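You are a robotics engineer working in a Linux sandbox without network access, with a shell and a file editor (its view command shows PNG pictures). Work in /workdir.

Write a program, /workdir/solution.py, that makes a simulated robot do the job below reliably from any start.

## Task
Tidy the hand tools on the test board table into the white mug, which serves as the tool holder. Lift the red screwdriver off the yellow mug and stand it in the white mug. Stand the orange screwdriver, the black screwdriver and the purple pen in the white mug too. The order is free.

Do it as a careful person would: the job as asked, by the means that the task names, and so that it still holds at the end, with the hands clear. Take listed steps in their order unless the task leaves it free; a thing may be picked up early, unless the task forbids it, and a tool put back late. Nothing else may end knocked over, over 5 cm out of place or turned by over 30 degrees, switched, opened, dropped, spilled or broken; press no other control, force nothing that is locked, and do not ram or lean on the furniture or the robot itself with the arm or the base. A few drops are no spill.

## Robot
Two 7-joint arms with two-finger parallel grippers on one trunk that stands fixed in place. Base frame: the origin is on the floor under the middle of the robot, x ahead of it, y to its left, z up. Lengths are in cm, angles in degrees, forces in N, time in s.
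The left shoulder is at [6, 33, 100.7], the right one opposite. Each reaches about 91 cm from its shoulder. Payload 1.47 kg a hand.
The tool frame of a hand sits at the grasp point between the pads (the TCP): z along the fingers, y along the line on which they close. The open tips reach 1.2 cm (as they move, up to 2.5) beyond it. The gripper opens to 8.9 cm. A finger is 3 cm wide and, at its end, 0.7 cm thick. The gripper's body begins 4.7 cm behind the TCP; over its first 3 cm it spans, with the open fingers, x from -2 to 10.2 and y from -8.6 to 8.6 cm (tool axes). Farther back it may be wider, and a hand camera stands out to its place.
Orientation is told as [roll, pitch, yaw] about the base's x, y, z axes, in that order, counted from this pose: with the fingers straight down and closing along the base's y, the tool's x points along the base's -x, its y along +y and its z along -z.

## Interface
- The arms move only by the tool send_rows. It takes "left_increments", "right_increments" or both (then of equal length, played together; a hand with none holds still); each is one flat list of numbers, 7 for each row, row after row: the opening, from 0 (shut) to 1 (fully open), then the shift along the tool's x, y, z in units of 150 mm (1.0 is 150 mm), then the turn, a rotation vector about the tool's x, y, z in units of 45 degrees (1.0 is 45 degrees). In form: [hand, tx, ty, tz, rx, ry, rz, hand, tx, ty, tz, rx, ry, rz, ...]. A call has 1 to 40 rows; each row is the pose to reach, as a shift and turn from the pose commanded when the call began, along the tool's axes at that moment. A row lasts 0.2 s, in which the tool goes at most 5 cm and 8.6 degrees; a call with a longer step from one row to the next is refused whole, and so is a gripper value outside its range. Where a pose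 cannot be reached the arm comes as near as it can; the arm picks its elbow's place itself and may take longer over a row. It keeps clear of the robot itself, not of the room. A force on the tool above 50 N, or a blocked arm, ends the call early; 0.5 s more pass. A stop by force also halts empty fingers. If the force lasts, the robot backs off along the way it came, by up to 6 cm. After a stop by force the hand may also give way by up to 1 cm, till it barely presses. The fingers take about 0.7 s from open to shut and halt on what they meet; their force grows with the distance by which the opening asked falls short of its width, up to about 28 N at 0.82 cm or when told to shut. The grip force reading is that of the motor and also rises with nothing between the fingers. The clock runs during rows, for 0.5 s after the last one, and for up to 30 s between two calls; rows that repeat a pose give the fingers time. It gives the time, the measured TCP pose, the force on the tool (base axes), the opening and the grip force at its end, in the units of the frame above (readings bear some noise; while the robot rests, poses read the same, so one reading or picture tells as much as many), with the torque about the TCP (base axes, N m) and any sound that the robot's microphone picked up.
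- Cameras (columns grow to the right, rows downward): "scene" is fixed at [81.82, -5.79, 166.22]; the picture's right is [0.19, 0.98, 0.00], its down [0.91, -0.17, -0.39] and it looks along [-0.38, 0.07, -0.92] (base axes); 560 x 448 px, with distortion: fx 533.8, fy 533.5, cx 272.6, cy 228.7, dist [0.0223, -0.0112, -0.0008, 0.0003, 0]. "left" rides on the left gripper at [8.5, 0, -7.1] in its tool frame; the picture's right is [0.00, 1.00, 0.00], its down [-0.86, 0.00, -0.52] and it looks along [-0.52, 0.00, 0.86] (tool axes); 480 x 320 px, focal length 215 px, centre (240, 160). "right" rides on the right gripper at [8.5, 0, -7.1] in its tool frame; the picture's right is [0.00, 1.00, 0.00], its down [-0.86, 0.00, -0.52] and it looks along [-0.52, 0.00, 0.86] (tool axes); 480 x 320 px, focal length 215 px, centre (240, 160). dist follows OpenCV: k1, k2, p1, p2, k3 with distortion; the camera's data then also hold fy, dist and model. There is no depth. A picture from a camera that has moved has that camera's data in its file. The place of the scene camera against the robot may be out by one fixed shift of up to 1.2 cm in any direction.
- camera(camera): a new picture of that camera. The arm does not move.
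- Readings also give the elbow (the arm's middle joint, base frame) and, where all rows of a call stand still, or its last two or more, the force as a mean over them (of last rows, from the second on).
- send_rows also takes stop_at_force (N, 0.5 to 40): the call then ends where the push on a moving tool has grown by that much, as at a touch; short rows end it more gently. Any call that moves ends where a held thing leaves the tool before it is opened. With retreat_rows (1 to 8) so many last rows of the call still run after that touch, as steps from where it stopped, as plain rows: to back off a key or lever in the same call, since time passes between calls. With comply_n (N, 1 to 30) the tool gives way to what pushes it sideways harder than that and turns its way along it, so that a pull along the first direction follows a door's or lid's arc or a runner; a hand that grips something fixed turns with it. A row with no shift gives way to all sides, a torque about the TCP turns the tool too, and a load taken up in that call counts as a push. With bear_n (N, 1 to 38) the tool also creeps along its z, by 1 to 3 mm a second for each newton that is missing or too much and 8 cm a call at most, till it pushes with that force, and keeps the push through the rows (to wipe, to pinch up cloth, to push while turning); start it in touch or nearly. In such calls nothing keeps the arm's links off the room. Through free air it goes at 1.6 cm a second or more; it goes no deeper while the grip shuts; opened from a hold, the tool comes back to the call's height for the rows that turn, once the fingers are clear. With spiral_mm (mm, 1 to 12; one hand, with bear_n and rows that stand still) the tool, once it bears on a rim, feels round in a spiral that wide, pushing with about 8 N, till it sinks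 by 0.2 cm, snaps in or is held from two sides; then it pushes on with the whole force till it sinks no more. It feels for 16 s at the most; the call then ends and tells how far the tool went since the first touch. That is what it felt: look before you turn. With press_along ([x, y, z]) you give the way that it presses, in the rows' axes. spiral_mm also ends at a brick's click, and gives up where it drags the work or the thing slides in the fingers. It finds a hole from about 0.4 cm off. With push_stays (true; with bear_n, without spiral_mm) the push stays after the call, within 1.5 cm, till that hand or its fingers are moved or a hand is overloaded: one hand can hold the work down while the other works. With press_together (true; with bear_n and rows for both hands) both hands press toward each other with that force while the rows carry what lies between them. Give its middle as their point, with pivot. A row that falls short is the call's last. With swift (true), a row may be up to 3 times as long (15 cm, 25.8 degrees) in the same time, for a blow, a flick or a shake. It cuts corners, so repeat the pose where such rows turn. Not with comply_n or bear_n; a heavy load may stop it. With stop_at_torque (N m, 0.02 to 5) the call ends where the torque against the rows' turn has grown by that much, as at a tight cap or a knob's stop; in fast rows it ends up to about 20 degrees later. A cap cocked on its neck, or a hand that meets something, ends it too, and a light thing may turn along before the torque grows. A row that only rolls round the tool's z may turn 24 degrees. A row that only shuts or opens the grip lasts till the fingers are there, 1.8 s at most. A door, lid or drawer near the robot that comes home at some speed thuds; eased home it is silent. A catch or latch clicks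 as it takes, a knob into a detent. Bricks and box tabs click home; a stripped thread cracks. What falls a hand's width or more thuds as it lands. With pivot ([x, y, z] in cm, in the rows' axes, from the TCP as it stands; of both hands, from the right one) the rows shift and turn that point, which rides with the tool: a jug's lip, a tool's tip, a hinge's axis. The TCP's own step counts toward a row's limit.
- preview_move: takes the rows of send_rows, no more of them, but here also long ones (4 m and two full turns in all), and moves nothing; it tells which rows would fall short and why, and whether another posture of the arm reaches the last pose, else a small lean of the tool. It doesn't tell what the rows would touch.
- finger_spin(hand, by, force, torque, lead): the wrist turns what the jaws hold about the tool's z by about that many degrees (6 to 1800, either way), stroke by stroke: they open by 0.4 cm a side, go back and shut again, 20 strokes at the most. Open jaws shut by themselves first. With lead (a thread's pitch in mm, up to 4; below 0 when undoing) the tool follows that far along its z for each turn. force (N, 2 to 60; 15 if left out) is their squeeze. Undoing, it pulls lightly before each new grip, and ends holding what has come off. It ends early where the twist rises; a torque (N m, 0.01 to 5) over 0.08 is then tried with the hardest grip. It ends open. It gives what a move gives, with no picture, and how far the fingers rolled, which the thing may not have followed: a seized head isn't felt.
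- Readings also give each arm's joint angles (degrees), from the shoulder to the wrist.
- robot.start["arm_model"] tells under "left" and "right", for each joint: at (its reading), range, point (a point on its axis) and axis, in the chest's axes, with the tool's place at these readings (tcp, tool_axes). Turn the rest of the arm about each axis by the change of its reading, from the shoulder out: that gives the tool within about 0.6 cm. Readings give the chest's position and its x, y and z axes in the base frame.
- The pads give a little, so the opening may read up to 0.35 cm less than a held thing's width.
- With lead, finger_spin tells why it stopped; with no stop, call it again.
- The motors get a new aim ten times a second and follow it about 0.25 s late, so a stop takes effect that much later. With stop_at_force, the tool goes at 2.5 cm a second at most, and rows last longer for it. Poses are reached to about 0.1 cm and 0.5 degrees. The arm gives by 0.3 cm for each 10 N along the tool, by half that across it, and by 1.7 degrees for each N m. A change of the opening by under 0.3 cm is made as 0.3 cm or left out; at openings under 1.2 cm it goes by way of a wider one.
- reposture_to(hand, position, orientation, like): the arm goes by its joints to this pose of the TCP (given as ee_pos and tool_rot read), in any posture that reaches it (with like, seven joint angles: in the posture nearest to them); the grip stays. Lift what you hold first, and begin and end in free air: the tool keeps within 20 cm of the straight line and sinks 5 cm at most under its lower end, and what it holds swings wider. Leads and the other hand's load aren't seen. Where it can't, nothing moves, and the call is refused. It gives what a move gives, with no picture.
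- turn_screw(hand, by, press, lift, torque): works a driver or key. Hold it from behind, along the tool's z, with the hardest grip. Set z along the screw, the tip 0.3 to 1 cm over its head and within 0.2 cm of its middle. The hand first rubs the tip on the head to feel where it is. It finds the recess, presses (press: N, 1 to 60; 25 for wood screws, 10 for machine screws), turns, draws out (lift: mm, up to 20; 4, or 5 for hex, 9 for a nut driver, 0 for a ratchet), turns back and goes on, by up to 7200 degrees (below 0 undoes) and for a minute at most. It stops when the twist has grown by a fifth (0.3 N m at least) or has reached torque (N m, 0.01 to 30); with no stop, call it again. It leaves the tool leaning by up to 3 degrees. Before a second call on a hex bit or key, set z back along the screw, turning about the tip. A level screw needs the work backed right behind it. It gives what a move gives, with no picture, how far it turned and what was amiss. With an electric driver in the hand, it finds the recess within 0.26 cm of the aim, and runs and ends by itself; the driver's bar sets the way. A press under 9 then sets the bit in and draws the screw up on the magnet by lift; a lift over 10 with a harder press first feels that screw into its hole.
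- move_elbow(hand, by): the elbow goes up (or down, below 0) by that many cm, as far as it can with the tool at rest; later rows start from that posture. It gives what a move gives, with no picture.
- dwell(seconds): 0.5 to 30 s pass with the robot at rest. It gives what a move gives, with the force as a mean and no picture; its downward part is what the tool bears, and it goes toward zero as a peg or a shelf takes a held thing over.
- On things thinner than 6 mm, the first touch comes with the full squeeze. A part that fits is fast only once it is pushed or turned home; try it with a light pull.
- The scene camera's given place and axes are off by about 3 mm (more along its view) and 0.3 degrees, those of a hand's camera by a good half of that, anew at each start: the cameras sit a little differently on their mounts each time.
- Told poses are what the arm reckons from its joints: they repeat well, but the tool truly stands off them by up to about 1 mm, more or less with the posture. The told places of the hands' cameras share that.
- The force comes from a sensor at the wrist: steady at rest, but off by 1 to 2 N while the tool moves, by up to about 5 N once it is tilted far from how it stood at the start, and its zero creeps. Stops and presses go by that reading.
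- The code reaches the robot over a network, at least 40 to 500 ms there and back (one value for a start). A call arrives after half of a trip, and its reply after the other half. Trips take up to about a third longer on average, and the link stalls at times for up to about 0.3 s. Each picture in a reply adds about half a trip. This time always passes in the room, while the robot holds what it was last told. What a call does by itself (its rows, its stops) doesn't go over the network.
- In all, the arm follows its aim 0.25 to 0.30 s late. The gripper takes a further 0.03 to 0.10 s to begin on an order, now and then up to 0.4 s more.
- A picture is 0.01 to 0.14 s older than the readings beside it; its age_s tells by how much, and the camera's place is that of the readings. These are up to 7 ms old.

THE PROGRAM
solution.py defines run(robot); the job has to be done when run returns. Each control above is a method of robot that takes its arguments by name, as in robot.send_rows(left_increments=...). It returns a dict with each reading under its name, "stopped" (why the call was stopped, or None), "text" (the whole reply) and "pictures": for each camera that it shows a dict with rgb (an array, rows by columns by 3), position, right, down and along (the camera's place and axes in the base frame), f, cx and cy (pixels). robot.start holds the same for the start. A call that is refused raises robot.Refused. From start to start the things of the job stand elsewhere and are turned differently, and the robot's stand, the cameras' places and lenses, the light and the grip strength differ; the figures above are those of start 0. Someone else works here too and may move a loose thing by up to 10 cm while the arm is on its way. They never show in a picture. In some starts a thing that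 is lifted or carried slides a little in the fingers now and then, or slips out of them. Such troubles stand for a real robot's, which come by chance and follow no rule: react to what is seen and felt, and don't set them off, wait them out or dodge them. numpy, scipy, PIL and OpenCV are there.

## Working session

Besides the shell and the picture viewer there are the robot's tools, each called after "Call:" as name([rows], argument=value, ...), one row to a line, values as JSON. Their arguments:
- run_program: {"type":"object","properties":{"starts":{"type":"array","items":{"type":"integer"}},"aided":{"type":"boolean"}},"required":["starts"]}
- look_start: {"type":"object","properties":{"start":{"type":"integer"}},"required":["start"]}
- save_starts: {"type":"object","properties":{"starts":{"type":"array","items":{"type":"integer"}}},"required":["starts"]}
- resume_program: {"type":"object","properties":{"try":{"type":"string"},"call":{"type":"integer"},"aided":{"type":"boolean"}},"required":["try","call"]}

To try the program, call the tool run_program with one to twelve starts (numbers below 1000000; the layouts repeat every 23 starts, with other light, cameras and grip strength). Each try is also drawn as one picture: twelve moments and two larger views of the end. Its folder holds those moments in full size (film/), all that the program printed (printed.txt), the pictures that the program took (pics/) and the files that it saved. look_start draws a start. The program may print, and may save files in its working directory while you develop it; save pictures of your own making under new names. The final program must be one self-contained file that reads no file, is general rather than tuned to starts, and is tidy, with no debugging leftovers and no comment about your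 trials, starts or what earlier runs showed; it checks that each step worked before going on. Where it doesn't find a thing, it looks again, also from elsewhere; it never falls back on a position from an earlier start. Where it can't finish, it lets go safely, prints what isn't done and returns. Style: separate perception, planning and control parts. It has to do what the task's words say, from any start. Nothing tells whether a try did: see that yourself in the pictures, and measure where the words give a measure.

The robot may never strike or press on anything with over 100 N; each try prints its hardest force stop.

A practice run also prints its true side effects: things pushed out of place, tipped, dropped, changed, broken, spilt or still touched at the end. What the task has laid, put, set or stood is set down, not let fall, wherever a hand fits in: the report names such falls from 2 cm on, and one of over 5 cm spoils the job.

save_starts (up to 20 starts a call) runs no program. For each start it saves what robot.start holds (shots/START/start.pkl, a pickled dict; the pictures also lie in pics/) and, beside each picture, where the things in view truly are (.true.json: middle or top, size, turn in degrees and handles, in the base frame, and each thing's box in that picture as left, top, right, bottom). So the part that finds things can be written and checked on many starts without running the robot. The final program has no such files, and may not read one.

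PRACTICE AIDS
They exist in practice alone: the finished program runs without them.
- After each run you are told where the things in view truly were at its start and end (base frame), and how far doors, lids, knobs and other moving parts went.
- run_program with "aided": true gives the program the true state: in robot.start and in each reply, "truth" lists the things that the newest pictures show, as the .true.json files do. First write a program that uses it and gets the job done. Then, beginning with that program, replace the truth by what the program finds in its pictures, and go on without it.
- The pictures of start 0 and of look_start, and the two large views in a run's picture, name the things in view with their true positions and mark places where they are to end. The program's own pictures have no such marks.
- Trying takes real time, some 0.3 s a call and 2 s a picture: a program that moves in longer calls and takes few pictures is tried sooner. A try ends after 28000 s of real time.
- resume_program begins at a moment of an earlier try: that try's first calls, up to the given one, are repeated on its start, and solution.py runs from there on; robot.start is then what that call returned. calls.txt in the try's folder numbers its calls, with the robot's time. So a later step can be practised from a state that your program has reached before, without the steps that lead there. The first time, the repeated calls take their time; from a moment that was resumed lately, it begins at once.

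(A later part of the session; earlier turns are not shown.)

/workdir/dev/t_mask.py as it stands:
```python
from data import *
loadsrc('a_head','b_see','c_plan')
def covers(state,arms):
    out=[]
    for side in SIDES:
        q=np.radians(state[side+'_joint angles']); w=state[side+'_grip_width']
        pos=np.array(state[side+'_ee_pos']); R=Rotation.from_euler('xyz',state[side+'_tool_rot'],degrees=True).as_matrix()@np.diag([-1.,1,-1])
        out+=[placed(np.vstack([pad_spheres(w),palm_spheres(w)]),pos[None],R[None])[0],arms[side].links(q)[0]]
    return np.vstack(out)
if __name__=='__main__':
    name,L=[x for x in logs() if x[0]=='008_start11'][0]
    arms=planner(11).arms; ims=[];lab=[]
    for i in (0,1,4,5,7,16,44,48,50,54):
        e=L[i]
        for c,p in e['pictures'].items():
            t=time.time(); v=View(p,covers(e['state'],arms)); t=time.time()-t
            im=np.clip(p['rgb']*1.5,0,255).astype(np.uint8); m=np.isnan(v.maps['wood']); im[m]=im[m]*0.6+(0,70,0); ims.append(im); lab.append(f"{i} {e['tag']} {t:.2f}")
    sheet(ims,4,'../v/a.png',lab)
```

Call:
run_program(starts=[460,462,463,464,466,468,469,470,471,472])

```text
start 460: the program ran to its end; ended at 255 s after 136 calls; force stops 0; side effects: none; picture: runs/018_start460/film.png
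truly, at the start (base frame, cm): terminal screwdriver middle [55.2, 7.2, 82.7], turned 45.0 degrees; mug middle [76.5, 6.7, 78.5], turned -165.0 degrees; terminal screwdriver middle [62.6, -0.4, 73.9], turned 45.0 degrees; terminal screwdriver middle [66.1, -5.3, 73.9], turned 45.0 degrees; pen middle [70.8, -8.4, 73.4], turned 45.0 degrees; door entry panel middle [51.1, 24.5, 86.6], turned -43.0 degrees; mug middle [53.8, 8.5, 77.6], turned 135.0 degrees
truly, at the end (base frame, cm): terminal screwdriver middle [78.3, 8.1, 80.0], turned -149.0 degrees; mug middle [76.5, 6.7, 78.5], turned -165.0 degrees; terminal screwdriver middle [79.4, 5.2, 80.9], turned 105.0 degrees; terminal screwdriver middle [76.1, 8.7, 81.0], turned -54.0 degrees; pen middle [77.5, 6.5, 79.5], turned -31.0 degrees; door entry panel middle [51.1, 24.5, 86.6], turned -43.0 degrees; test board flat four call button middle [77.0, 48.7, 114.1], slid to -0.0 (shut 0.0, open 0.2)
truly, parts that move: system test board six key slides from 0 (shut) to 2 (open) mm: -0 at the start, -0 to -0 on the way, -0 at the end; system test board three key slides from 0 (shut) to 2 (open) mm: -0 at the start, -0 to -0 on the way, -0 at the end; system test board nine key slides from 0 (shut) to 2 (open) mm: -0 at the start, -0 to -0 on the way, -0 at the end; system test board hash key slides from 0 (shut) to 2 (open) mm: -0 at the start, -0 to -0 on the way, -0 at the end; system test board five key slides from 0 (shut) to 2 (open) mm: -0 at the start, -0 to -0 on the way, -0 at the end; system test board two key slides from 0 (shut) to 2 (open) mm: -0 at the start, -0 to -0 on the way, -0 at the end; system test board eight key slides from 0 (shut) to 2 (open) mm: -0 at the start, -0 to -0 on the way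, -0 at the end; system test board one key slides from 0 (shut) to 2 (open) mm: -0 at the start, -0 to -0 on the way, -0 at the end
Done: all four tools stand in the white mug.

start 462: the program ran to its end; ended at 300 s after 151 calls; force stops 0; side effects: none; picture: runs/018_start462/film.png
truly, at the start (base frame, cm): terminal screwdriver middle [39.1, -25.1, 82.7], turned 0.0 degrees; mug middle [55.3, -28.7, 78.5], turned 97.0 degrees; terminal screwdriver middle [39.0, -35.7, 73.9], turned 0.0 degrees; terminal screwdriver middle [41.1, -41.3, 73.9], turned -164.0 degrees; pen middle [42.0, -52.1, 73.4], turned -52.0 degrees; door entry panel middle [48.5, -10.0, 86.6], turned -88.0 degrees; circuit board middle [53.2, -53.8, 73.6], turned 82.0 degrees; mug middle [39.0, -23.2, 77.6], turned 90.0 degrees
truly, at the end (base frame, cm): terminal screwdriver middle [55.6, -30.1, 80.0], turned -99.0 degrees; mug middle [55.3, -28.7, 78.5], turned 97.0 degrees; terminal screwdriver middle [54.5, -31.6, 80.1], turned 124.0 degrees; terminal screwdriver middle [57.2, -30.5, 80.2], turned -104.0 degrees; pen middle [53.1, -29.0, 80.5], turned -34.0 degrees; mug middle [39.0, -23.2, 77.6], turned 90.0 degrees; door entry panel middle [48.5, -10.0, 86.6], turned -88.0 degrees; circuit board middle [53.2, -53.8, 73.6], turned 82.0 degrees
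truly, parts that move: system test board three key slides from 0 (shut) to 2 (open) mm: -0 at the start, -0 to -0 on the way, -0 at the end; system test board six key slides from 0 (shut) to 2 (open) mm: -0 at the start, -0 to -0 on the way, -0 at the end; system test board two key slides from 0 (shut) to 2 (open) mm: -0 at the start, -0 to -0 on the way, -0 at the end; system test board nine key slides from 0 (shut) to 2 (open) mm: -0 at the start, -0 to -0 on the way, -0 at the end; system test board five key slides from 0 (shut) to 2 (open) mm: -0 at the start, -0 to -0 on the way, -0 at the end; system test board eight key slides from 0 (shut) to 2 (open) mm: -0 at the start, -0 to -0 on the way, -0 at the end; system test board one key slides from 0 (shut) to 2 (open) mm: -0 at the start, -0 to -0 on the way, -0 at the end; system test board four key slides from 0 (shut) to 2 (open) mm: -0 at the start, -0 to -0 on the way, -0 at the end
Done: all four tools stand in the white mug.

start 463: the program ran to its end; ended at 292 s after 136 calls; force stops 0; side effects: none; picture: runs/018_start463/film.png
truly, at the start (base frame, cm): terminal screwdriver middle [53.0, 9.4, 82.7], turned 45.0 degrees; mug middle [70.3, 15.2, 78.5], turned -19.0 degrees; terminal screwdriver middle [60.4, 1.8, 73.9], turned 45.0 degrees; terminal screwdriver middle [63.9, -3.1, 73.9], turned 45.0 degrees; pen middle [70.1, -10.7, 73.4], turned 22.0 degrees; door entry panel middle [48.9, 26.7, 86.6], turned -43.0 degrees; mug middle [51.6, 10.6, 77.6], turned 135.0 degrees
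truly, at the end (base frame, cm): terminal screwdriver middle [68.2, 15.5, 80.0], turned 61.0 degrees; mug middle [70.3, 15.2, 78.5], turned -19.0 degrees; terminal screwdriver middle [69.3, 16.8, 80.1], turned -55.0 degrees; terminal screwdriver middle [70.4, 13.9, 81.0], turned 133.0 degrees; pen middle [66.1, 14.5, 80.4], turned 66.0 degrees; door entry panel middle [48.9, 26.7, 86.6], turned -43.0 degrees
truly, parts that move: system test board five key slides from 0 (shut) to 2 (open) mm: -0 at the start, -0 to -0 on the way, -0 at the end; system test board eight key slides from 0 (shut) to 2 (open) mm: -0 at the start, -0 to -0 on the way, -0 at the end; system test board six key slides from 0 (shut) to 2 (open) mm: -0 at the start, -0 to -0 on the way, -0 at the end; system test board three key slides from 0 (shut) to 2 (open) mm: -0 at the start, -0 to -0 on the way, -0 at the end; system test board seven key slides from 0 (shut) to 2 (open) mm: -0 at the start, -0 to -0 on the way, -0 at the end; system test board nine key slides from 0 (shut) to 2 (open) mm: -0 at the start, -0 to -0 on the way, -0 at the end; system test board hash key slides from 0 (shut) to 2 (open) mm: -0 at the start, -0 to -0 on the way, -0 at the end; system test board zero key slides from 0 (shut) to 2 (open) mm: -0 at the start, -0 to -0 on the way, -0 at the end
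Done: all four tools stand in the white mug.

start 464: the program ran to its end; ended at 290 s after 151 calls; force stops 0; side effects: none; picture: runs/018_start464/film.png
truly, at the start (base frame, cm): terminal screwdriver middle [59.2, 3.2, 82.7], turned 45.0 degrees; mug middle [73.1, 15.3, 78.5], turned 9.0 degrees; terminal screwdriver middle [63.8, -4.7, 73.9], turned 36.0 degrees; terminal screwdriver middle [70.1, -9.3, 73.9], turned 45.0 degrees; pen middle [77.2, -18.9, 73.4], turned -17.0 degrees; door entry panel middle [55.1, 20.5, 86.6], turned -43.0 degrees; mug middle [57.8, 4.4, 77.6], turned 135.0 degrees
truly, at the end (base frame, cm): terminal screwdriver middle [72.4, 15.5, 80.2], turned -106.0 degrees; mug middle [73.1, 15.3, 78.5], turned 9.0 degrees; terminal screwdriver middle [71.4, 13.9, 80.3], turned 83.0 degrees; terminal screwdriver middle [69.8, 17.0, 81.0], turned -55.0 degrees; pen middle [69.1, 16.1, 80.4], turned -46.0 degrees; door entry panel middle [55.1, 20.5, 86.6], turned -43.0 degrees
truly, parts that move: system test board six key slides from 0 (shut) to 2 (open) mm: -0 at the start, -0 to -0 on the way, -0 at the end; system test board nine key slides from 0 (shut) to 2 (open) mm: -0 at the start, -0 to -0 on the way, -0 at the end; system test board three key slides from 0 (shut) to 2 (open) mm: -0 at the start, -0 to -0 on the way, -0 at the end; system test board hash key slides from 0 (shut) to 2 (open) mm: -0 at the start, -0 to -0 on the way, -0 at the end; system test board five key slides from 0 (shut) to 2 (open) mm: -0 at the start, -0 to -0 on the way, -0 at the end; system test board eight key slides from 0 (shut) to 2 (open) mm: -0 at the start, -0 to -0 on the way, -0 at the end; system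 test board two key slides from 0 (shut) to 2 (open) mm: -0 at the start, -0 to -0 on the way, -0 at the end; system test board one key slides from 0 (shut) to 2 (open) mm: -0 at the start, -0 to -0 on the way, -0 at the end
Done: all four tools stand in the white mug.

start 466: the program ran to its end; ended at 267 s after 135 calls; force stops 0; side effects: none; picture: runs/018_start466/film.png
truly, at the start (base frame, cm): terminal screwdriver middle [51.7, 10.8, 82.7], turned 45.0 degrees; mug middle [73.0, 10.3, 78.5], turned -165.0 degrees; terminal screwdriver middle [59.0, 3.2, 73.9], turned 45.0 degrees; terminal screwdriver middle [62.6, -1.8, 73.9], turned 45.0 degrees; pen middle [67.2, -4.9, 73.4], turned 45.0 degrees; door entry panel middle [47.6, 28.0, 86.6], turned -43.0 degrees; mug middle [50.2, 12.0, 77.6], turned 135.0 degrees; antistatic bag middle [57.9, 46.0, 73.8]
truly, at the end (base frame, cm): terminal screwdriver middle [75.1, 8.6, 80.9], turned 102.0 degrees; mug middle [73.0, 10.3, 78.5], turned -165.0 degrees; terminal screwdriver middle [76.2, 12.8, 80.9], turned -87.0 degrees; terminal screwdriver middle [74.5, 10.5, 80.0], turned 57.0 degrees; pen middle [74.3, 13.5, 80.5], turned -74.0 degrees; door entry panel middle [47.6, 28.0, 86.6], turned -43.0 degrees; antistatic bag middle [57.9, 46.0, 73.8]
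truly, parts that move: system test board six key slides from 0 (shut) to 2 (open) mm: -0 at the start, -0 to -0 on the way, -0 at the end; system test board nine key slides from 0 (shut) to 2 (open) mm: -0 at the start, -0 to -0 on the way, -0 at the end; system test board hash key slides from 0 (shut) to 2 (open) mm: -0 at the start, -0 to -0 on the way, -0 at the end; system test board eight key slides from 0 (shut) to 2 (open) mm: -0 at the start, -0 to -0 on the way, -0 at the end; system test board zero key slides from 0 (shut) to 2 (open) mm: -0 at the start, -0 to -0 on the way, -0 at the end; system test board seven key slides from 0 (shut) to 2 (open) mm: -0 at the start, -0 to -0 on the way, -0 at the end; system test board star key slides from 0 (shut) to 2 (open) mm: -0 at the start, -0 to -0 on the way, -0 at the end; system test board three key slides from 0 (shut) to 2 (open) mm: -0 at the start, -0 to -0 on the way, -0 at the end
Done: all four tools stand in the white mug.

start 468: the program ran to its end; ended at 288 s after 139 calls; force stops 0; side effects: none; picture: runs/018_start468/film.png
truly, at the start (base frame, cm): terminal screwdriver middle [59.8, -4.4, 82.7], turned 45.0 degrees; mug middle [74.7, 8.1, 78.5], turned -170.0 degrees; terminal screwdriver middle [63.4, -12.6, 73.9], turned 46.0 degrees; terminal screwdriver middle [70.7, -17.0, 73.9], turned 45.0 degrees; pen middle [75.4, -20.1, 73.4], turned 45.0 degrees; door entry panel middle [55.7, 12.8, 86.6], turned -43.0 degrees; mug middle [58.4, -3.2, 77.6], turned 135.0 degrees; antistatic bag middle [61.5, 35.4, 73.8]; system test board six key middle [83.9, 29.6, 88.8], slid to -0.0 (shut 0.0, open 0.2); system test board eight key middle [80.6, 32.2, 85.5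], slid to -0.0 (shut 0.0, open 0.2); system test board nine key middle [83.6, 29.2, 85.5], slid to -0.0 (shut 0.0, open 0.2); system test board star key middle [77.3, 34.8, 82.1], slid to -0.0 (shut 0.0, open 0.2); system test board zero key middle [80.3, 31.8, 82.1], slid to -0.0 (shut 0.0, open 0.2); system test board hash key middle [83.2, 28.9, 82.1], slid to -0.0 (shut 0.0, open 0.2)
truly, at the end (base frame, cm): terminal screwdriver middle [76.8, 7.4, 80.3], turned 93.0 degrees; mug middle [74.8, 8.1, 78.5], turned -170.0 degrees; terminal screwdriver middle [75.6, 8.6, 80.0], turned 53.0 degrees; terminal screwdriver middle [78.1, 8.8, 80.1], turned -90.0 degrees; pen middle [76.5, 9.5, 80.1], turned 129.0 degrees; door entry panel middle [55.7, 12.8, 86.6], turned -43.0 degrees
truly, parts that move: system test board six key slides from 0 (shut) to 2 (open) mm: -0 at the start, -0 to -0 on the way, -0 at the end; system test board eight key slides from 0 (shut) to 2 (open) mm: -0 at the start, -0 to -0 on the way, -0 at the end; system test board nine key slides from 0 (shut) to 2 (open) mm: -0 at the start, -0 to -0 on the way, -0 at the end; system test board star key slides from 0 (shut) to 2 (open) mm: -0 at the start, -0 to -0 on the way, -0 at the end; system test board zero key slides from 0 (shut) to 2 (open) mm: -0 at the start, -0 to -0 on the way, -0 at the end; system test board hash key slides from 0 (shut) to 2 (open) mm: -0 at the start, -0 to -0 on the way, -0 at the end; system test board seven key slides from 0 (shut) to 2 (open) mm: -0 at the start, -0 to -0 on the way, -0 at the end; system test board three key slides from 0 (shut) to 2 (open) mm: -0 at the start, -0 to -0 on the way, -0 at the end
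Done: all four tools stand in the white mug.

start 469: the program ran to its end; ended at 440 s after 191 calls; force stops 0; side effects: none; picture: runs/018_start469/film.png
truly, at the start (base frame, cm): terminal screwdriver middle [46.0, 16.4, 82.7], turned 45.0 degrees; mug middle [67.4, 15.9, 78.5], turned -165.0 degrees; terminal screwdriver middle [57.8, 23.0, 73.9], turned -144.0 degrees; terminal screwdriver middle [52.8, 6.1, 73.9], turned -137.0 degrees; pen middle [67.7, -3.3, 73.4], turned -136.0 degrees; door entry panel middle [41.9, 33.7, 86.6], turned -43.0 degrees; mug middle [44.6, 17.7, 77.6], turned 135.0 degrees
truly, at the end (base frame, cm): terminal screwdriver middle [68.7, 14.2, 80.9], turned 82.0 degrees; mug middle [67.4, 15.9, 78.5], turned -165.0 degrees; terminal screwdriver middle [69.7, 16.3, 80.0], turned -144.0 degrees; terminal screwdriver middle [68.1, 17.8, 80.2], turned 22.0 degrees; pen middle [70.5, 18.6, 80.4], turned -130.0 degrees; door entry panel middle [41.9, 33.7, 86.6], turned -43.0 degrees; mug middle [44.6, 17.7, 77.6], turned 135.0 degrees; antistatic bag middle [57.9, 46.0, 73.8]
truly, parts that move: system test board nine key slides from 0 (shut) to 2 (open) mm: -0 at the start, -0 to -0 on the way, -0 at the end; system test board hash key slides from 0 (shut) to 2 (open) mm: -0 at the start, -0 to -0 on the way, -0 at the end; system test board zero key slides from 0 (shut) to 2 (open) mm: -0 at the start, -0 to -0 on the way, -0 at the end; system test board star key slides from 0 (shut) to 2 (open) mm: -0 at the start, -0 to -0 on the way, -0 at the end; system test board three key slides from 0 (shut) to 2 (open) mm: -0 at the start, -0 to -0 on the way, -0 at the end; system test board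 six key slides from 0 (shut) to 2 (open) mm: -0 at the start, -0 to -0 on the way, -0 at the end; system test board two key slides from 0 (shut) to 2 (open) mm: -0 at the start, -0 to -0 on the way, -0 at the end; system test board five key slides from 0 (shut) to 2 (open) mm: -0 at the start, -0 to -0 on the way, -0 at the end
Done: all four tools stand in the white mug.

start 470: the program ran to its end; ended at 277 s after 138 calls; force stops 0; side effects: none; picture: runs/018_start470/film.png
truly, at the start (base frame, cm): terminal screwdriver middle [51.7, 3.7, 82.7], turned 45.0 degrees; mug middle [73.0, 3.2, 78.5], turned -165.0 degrees; terminal screwdriver middle [59.0, -3.9, 73.9], turned 45.0 degrees; terminal screwdriver middle [62.6, -8.9, 73.9], turned 45.0 degrees; pen middle [67.2, -12.0, 73.4], turned 45.0 degrees; door entry panel middle [47.6, 20.9, 86.6], turned -43.0 degrees; mug middle [50.2, 4.9, 77.6], turned 135.0 degrees; system test board one key middle [74.8, 39.4, 92.2], slid to -0.0 (shut 0.0, open 0.2); system test board two key middle [77.8, 36.4, 92.2], slid to -0.0 (shut 0.0, open 0.2); system test board four key middle [74.5, 39.0, 88.8], slid to -0.0 (shut 0.0, open 0.2); antistatic bag middle [57.9, 39.0, 73.8]; system test board five key middle [77.4, 36.1, 88.8], slid to -0.0 (shut 0.0, open 0.2); system test board three key middle [80.8, 33.5, 92.2], slid to -0.0 (shut 0.0, open 0.2); system test board seven key middle [74.1, 38.7, 85.5], slid to -0.0 (shut 0.0, open 0.2); system test board six key middle [80.4, 33.1, 88.8], slid to -0.0 (shut 0.0, open 0.2); system test board eight key middle [77.1, 35.7, 85.5], slid to -0.0 (shut 0.0, open 0.2)
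truly, at the end (base frame, cm): terminal screwdriver middle [74.5, 2.4, 80.4], turned 96.0 degrees; mug middle [73.0, 3.2, 78.5], turned -165.0 degrees; terminal screwdriver middle [75.4, 4.0, 80.0], turned -100.0 degrees; terminal screwdriver middle [73.7, 4.1, 80.2], turned -74.0 degrees; pen middle [76.8, 5.0, 80.2], turned -102.0 degrees; door entry panel middle [47.6, 20.9, 86.6], turned -43.0 degrees; antistatic bag middle [57.9, 39.0, 73.8]
truly, parts that move: system test board one key slides from 0 (shut) to 2 (open) mm: -0 at the start, -0 to -0 on the way, -0 at the end; system test board two key slides from 0 (shut) to 2 (open) mm: -0 at the start, -0 to -0 on the way, -0 at the end; system test board four key slides from 0 (shut) to 2 (open) mm: -0 at the start, -0 to -0 on the way, -0 at the end; system test board five key slides from 0 (shut) to 2 (open) mm: -0 at the start, -0 to -0 on the way, -0 at the end; system test board three key slides from 0 (shut) to 2 (open) mm: -0 at the start, -0 to -0 on the way, -0 at the end; system test board seven key slides from 0 (shut) to 2 (open) mm: -0 at the start, -0 to -0 on the way, -0 at the end; system test board six key slides from 0 (shut) to 2 (open) mm: -0 at the start, -0 to -0 on the way, -0 at the end; system test board eight key slides from 0 (shut) to 2 (open) mm: -0 at the start, -0 to -0 on the way, -0 at the end
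Done: all four tools stand in the white mug.

start 471: the program ran to its end; ended at 353 s after 177 calls; force stops 0; side effects: none; picture: runs/018_start471/film.png
truly, at the start (base frame, cm): terminal screwdriver middle [34.1, -25.0, 82.7], turned 0.0 degrees; mug middle [49.9, -33.5, 78.5], turned 176.0 degrees; terminal screwdriver middle [34.0, -35.6, 73.9], turned 0.0 degrees; terminal screwdriver middle [44.1, -42.5, 73.9], turned -169.0 degrees; pen middle [33.0, -49.6, 73.4], turned -154.0 degrees; door entry panel middle [43.9, -10.4, 86.9], turned -86.0 degrees; circuit board middle [48.2, -53.7, 73.6], turned 82.0 degrees; system test board three key middle [75.8, -33.4, 92.2], slid to -0.0 (shut 0.0, open 0.2); relay middle [61.2, -43.8, 74.7], turned 10.0 degrees; system test board six key middle [75.3, -33.4, 88.8], slid to -0.0 (shut 0.0, open 0.2); mug middle [34.0, -23.1, 77.6], turned 90.0 degrees
truly, at the end (base frame, cm): terminal screwdriver middle [52.2, -33.0, 80.1], turned -107.0 degrees; mug middle [50.2, -33.4, 78.5], turned 174.0 degrees; terminal screwdriver middle [52.8, -35.4, 80.3], turned 34.0 degrees; terminal screwdriver middle [49.4, -33.5, 81.0], turned -18.0 degrees; pen middle [52.5, -34.3, 79.7], turned -145.0 degrees; mug middle [34.0, -23.1, 77.6], turned 90.0 degrees; door entry panel middle [43.9, -10.4, 86.9], turned -86.0 degrees; circuit board middle [48.2, -53.7, 73.6], turned 82.0 degrees
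truly, parts that move: system test board three key slides from 0 (shut) to 2 (open) mm: -0 at the start, -0 to -0 on the way, -0 at the end; system test board six key slides from 0 (shut) to 2 (open) mm: -0 at the start, -0 to -0 on the way, -0 at the end; system test board one key slides from 0 (shut) to 2 (open) mm: -0 at the start, -0 to -0 on the way, -0 at the end; system test board nine key slides from 0 (shut) to 2 (open) mm: -0 at the start, -0 to -0 on the way, -0 at the end; system test board four key slides from 0 (shut) to 2 (open) mm: -0 at the start, -0 to -0 on the way, -0 at the end; system test board hash key slides from 0 (shut) to 2 (open) mm: -0 at the start, -0 to -0 on the way, -0 at the end; system test board seven key slides from 0 (shut) to 2 (open) mm: -0 at the start, -0 to -0 on the way, -0 at the end; system test board star key slides from 0 (shut) to 2 (open) mm: -0 at the start, -0 to -0 on the way, -0 at the end
Done: all four tools stand in the white mug.

start 472: the program ran to its end; ended at 255 s after 128 calls; force stops 0; side effects: none; picture: runs/018_start472/film.png
truly, at the start (base frame, cm): terminal screwdriver middle [39.1, -33.8, 82.7], turned 0.0 degrees; mug middle [53.9, -49.3, 78.5], turned 150.0 degrees; terminal screwdriver middle [58.0, -37.6, 73.9], turned -174.0 degrees; terminal screwdriver middle [38.0, -50.4, 73.9], turned 0.0 degrees; pen middle [35.1, -56.3, 73.4], turned 22.0 degrees; door entry panel middle [48.5, -18.8, 86.6], turned -88.0 degrees; mug middle [39.0, -31.9, 77.6], turned 90.0 degrees; antistatic bag middle [68.5, -8.4, 73.8]; circuit board middle [53.2, -62.4, 73.6], turned 83.0 degrees; system test board one key middle [80.8, -20.0, 92.2], slid to -0.0 (shut 0.0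, open 0.2); system test board four key middle [80.3, -20.0, 88.8], slid to -0.0 (shut 0.0, open 0.2)
truly, at the end (base frame, cm): terminal screwdriver middle [54.8, -49.4, 80.1], turned -120.0 degrees; mug middle [53.9, -49.3, 78.5], turned 150.0 degrees; terminal screwdriver middle [56.2, -50.2, 80.1], turned -156.0 degrees; terminal screwdriver middle [54.6, -51.1, 80.3], turned 11.0 degrees; pen middle [54.4, -52.3, 80.3], turned 31.0 degrees; mug middle [39.0, -31.9, 77.6], turned 90.0 degrees; door entry panel middle [48.5, -18.8, 86.6], turned -88.0 degrees
truly, parts that move: system test board one key slides from 0 (shut) to 2 (open) mm: -0 at the start, -0 to -0 on the way, -0 at the end; system test board four key slides from 0 (shut) to 2 (open) mm: -0 at the start, -0 to -0 on the way, -0 at the end; system test board hash key slides from 0 (shut) to 2 (open) mm: -0 at the start, -0 to -0 on the way, -0 at the end; system test board star key slides from 0 (shut) to 2 (open) mm: -0 at the start, -0 to -0 on the way, -0 at the end; system test board three key slides from 0 (shut) to 2 (open) mm: -0 at the start, -0 to -0 on the way, -0 at the end; system test board six key slides from 0 (shut) to 2 (open) mm: -0 at the start, -0 to -0 on the way, -0 at the end; system test board nine key slides from 0 (shut) to 2 (open) mm: -0 at the start, -0 to -0 on the way, -0 at the end; system test board two key slides from 0 (shut) to 2 (open) mm: -0 at the start, -0 to -0 on the way, -0 at the end
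Done: all four tools stand in the white mug.
```

```bash
cd /workdir; md5sum solution.py; grep -cE '_say|Spy|INJECT|open\(' solution.py; ls runs/018_start460 runs/018_start460/film; ls runs/018_start460/pics | tail -6; head -c 600 runs/018_start464/calls.txt
```

```text
5e1027c394dccf9a9da50a5169e81294  solution.py
0
runs/018_start460:
calls.txt
film
film.png
pics
printed.txt
solution.py

runs/018_start460/film:
00_0s.png
01_17s.png
02_39s.png
03_59s.png
04_76s.png
05_102s.png
06_121s.png
07_138s.png
08_176s.png
09_197s.png
10_235s.png
11_255s.png
150_right.json
150_right.png
160_right.json
160_right.png
164_scene.json
164_scene.png
1 1.3 s send_rows
2 3.0 s send_rows
3 4.2 s send_rows
4 5.9 s send_rows
5 13.1 s reposture_to
6 14.8 s reposture_to
7 16.6 s reposture_to
8 18.4 s reposture_to
9 20.2 s reposture_to
10 20.2 s camera
11 22.3 s camera
12 27.4 s send_rows
13 28.8 s reposture_to
14 28.9 s camera
15 33.4 s send_rows
16 33.5 s camera
17 36.6 s send_rows
18 38.9 s send_rows
19 41.0 s send_rows
20 42.5 s send_rows
21 44.3 s send_rows
22 45.9 s reposture_to
23 47.2 s reposture_to
24 47.2 s camera
25 50.5 s reposture_to
26 52.1 s reposture_to
27 53.7 s reposture_to
28 58.6 s send_rows
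29 58.7 s camera
30 59.5 s camera
3
```

```bash
cd /workdir; md5sum solution.py; wc -l solution.py; ls runs | grep '^018'; ls runs/018_start460 runs/018_start460/film; grep -n "def sheet" -A22 dev/rp.py
```

```text
5e1027c394dccf9a9da50a5169e81294  solution.py
1694 solution.py
018_start460
018_start462
018_start463
018_start464
018_start466
018_start468
018_start469
018_start470
018_start471
018_start472
runs/018_start460:
calls.txt
film
film.png
pics
printed.txt
solution.py

runs/018_start460/film:
00_0s.png
01_17s.png
02_39s.png
03_59s.png
04_76s.png
05_102s.png
06_121s.png
07_138s.png
08_176s.png
09_197s.png
10_235s.png
11_255s.png
```

```bash
cd /workdir; python - <<'E'
import glob
from PIL import Image, ImageDraw
ims=[]
for d in sorted(glob.glob('runs/018_start*')):
    f=sorted(glob.glob(d+'/film/11_*'))[0]
    im=Image.open(f).convert('RGB'); print(f, im.size, len(glob.glob(d+'/pics/*')))
    ims.append((d[-3:],im))
w,h=480,int(480*ims[0][1].size[1]/ims[0][1].size[0])
S=Image.new('RGB',(w*4,h*3))
for i,(n,im) in enumerate(ims):
    t=im.resize((w,h)); ImageDraw.Draw(t).text((4,4),n,fill=(255,255,0)); S.paste(t,((i%4)*w,(i//4)*h))
S.save('v/end018.png')
E
ls runs/018_start460/pics | tail -8
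```

```text
runs/018_start460/film/11_255s.png (640, 400) 64
runs/018_start462/film/11_300s.png (640, 400) 72
runs/018_start463/film/11_292s.png (640, 400) 62
runs/018_start464/film/11_290s.png (640, 400) 72
runs/018_start466/film/11_267s.png (640, 400) 64
runs/018_start468/film/11_288s.png (640, 400) 62
runs/018_start469/film/11_440s.png (640, 400) 80
runs/018_start470/film/11_277s.png (640, 400) 64
runs/018_start471/film/11_353s.png (640, 400) 80
runs/018_start472/film/11_255s.png (640, 400) 64
149_scene.json
149_scene.png
150_right.json
150_right.png
160_right.json
160_right.png
164_scene.json
164_scene.png
```

View /workdir/v/end018.png

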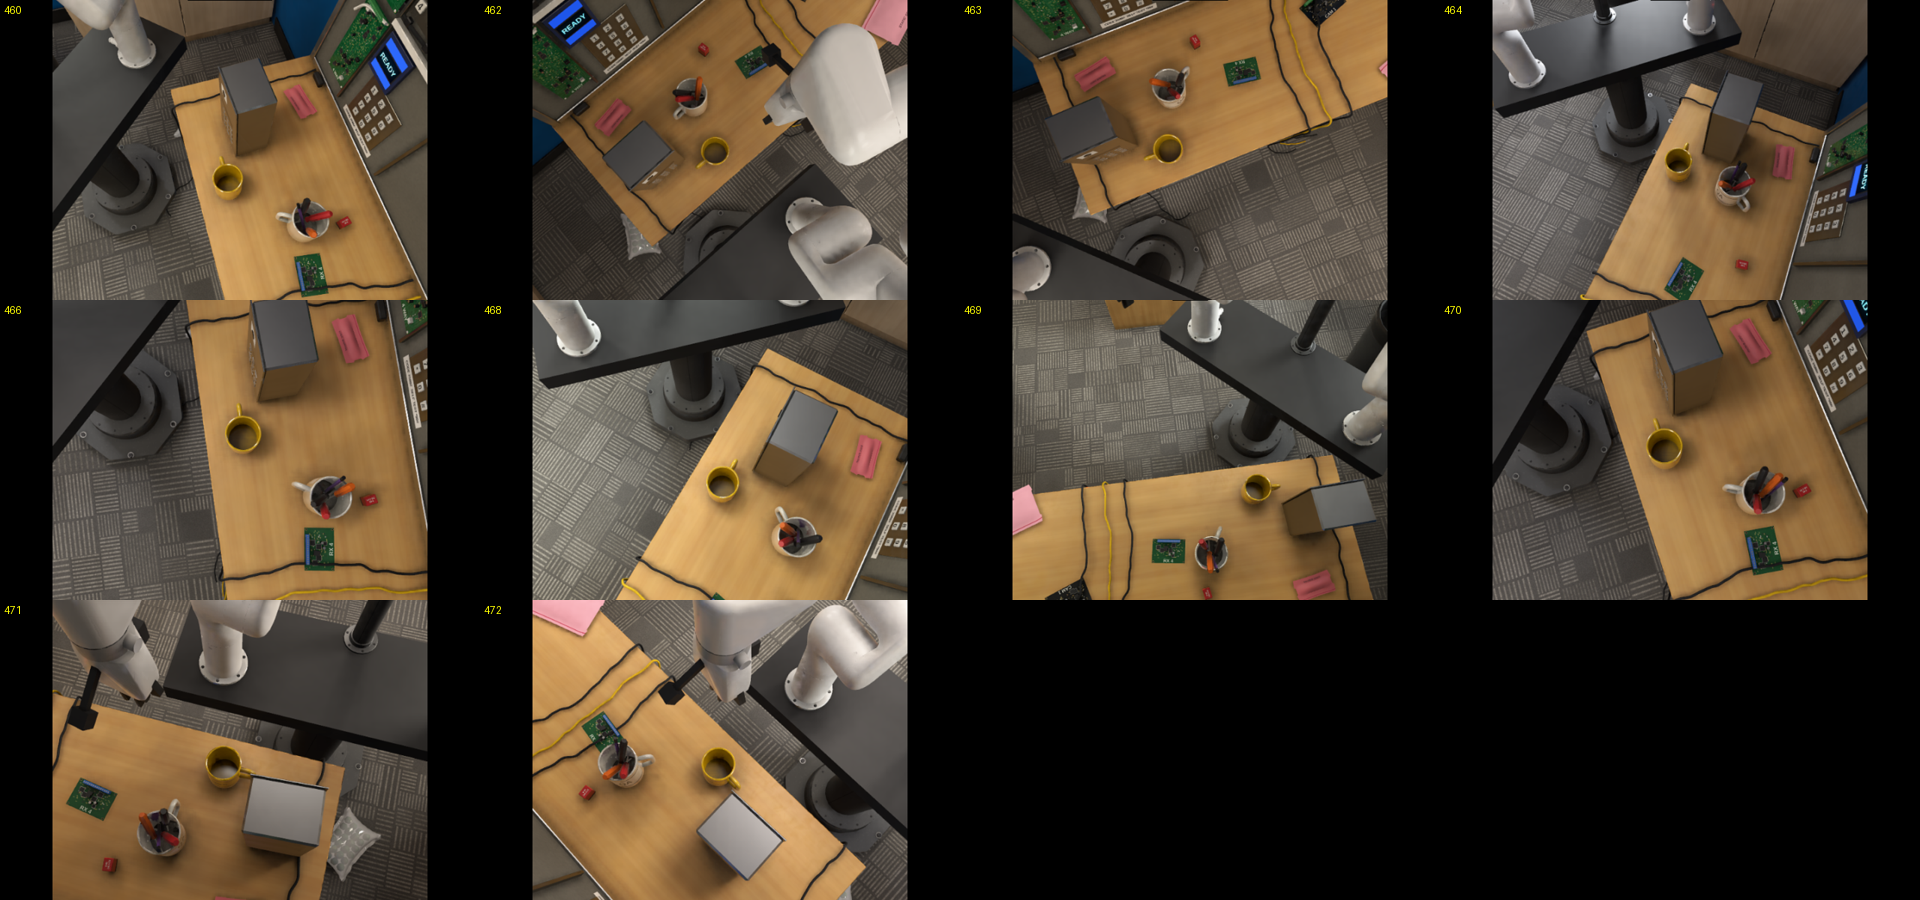

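```bash
cd /workdir; for s in 460 462 463 464 466 468 469 470 471 472; do echo "== $s"; cat runs/018_start$s/printed.txt | cut -c1-160; done
```

```text
== 460
Done: all four tools stand in the white mug.
== 462
Done: all four tools stand in the white mug.
== 463
Done: all four tools stand in the white mug.
== 464
Done: all four tools stand in the white mug.
== 466
Done: all four tools stand in the white mug.
== 468
Done: all four tools stand in the white mug.
== 469
Done: all four tools stand in the white mug.
== 470
Done: all four tools stand in the white mug.
== 471
Done: all four tools stand in the white mug.
== 472
Done: all four tools stand in the white mug.
```

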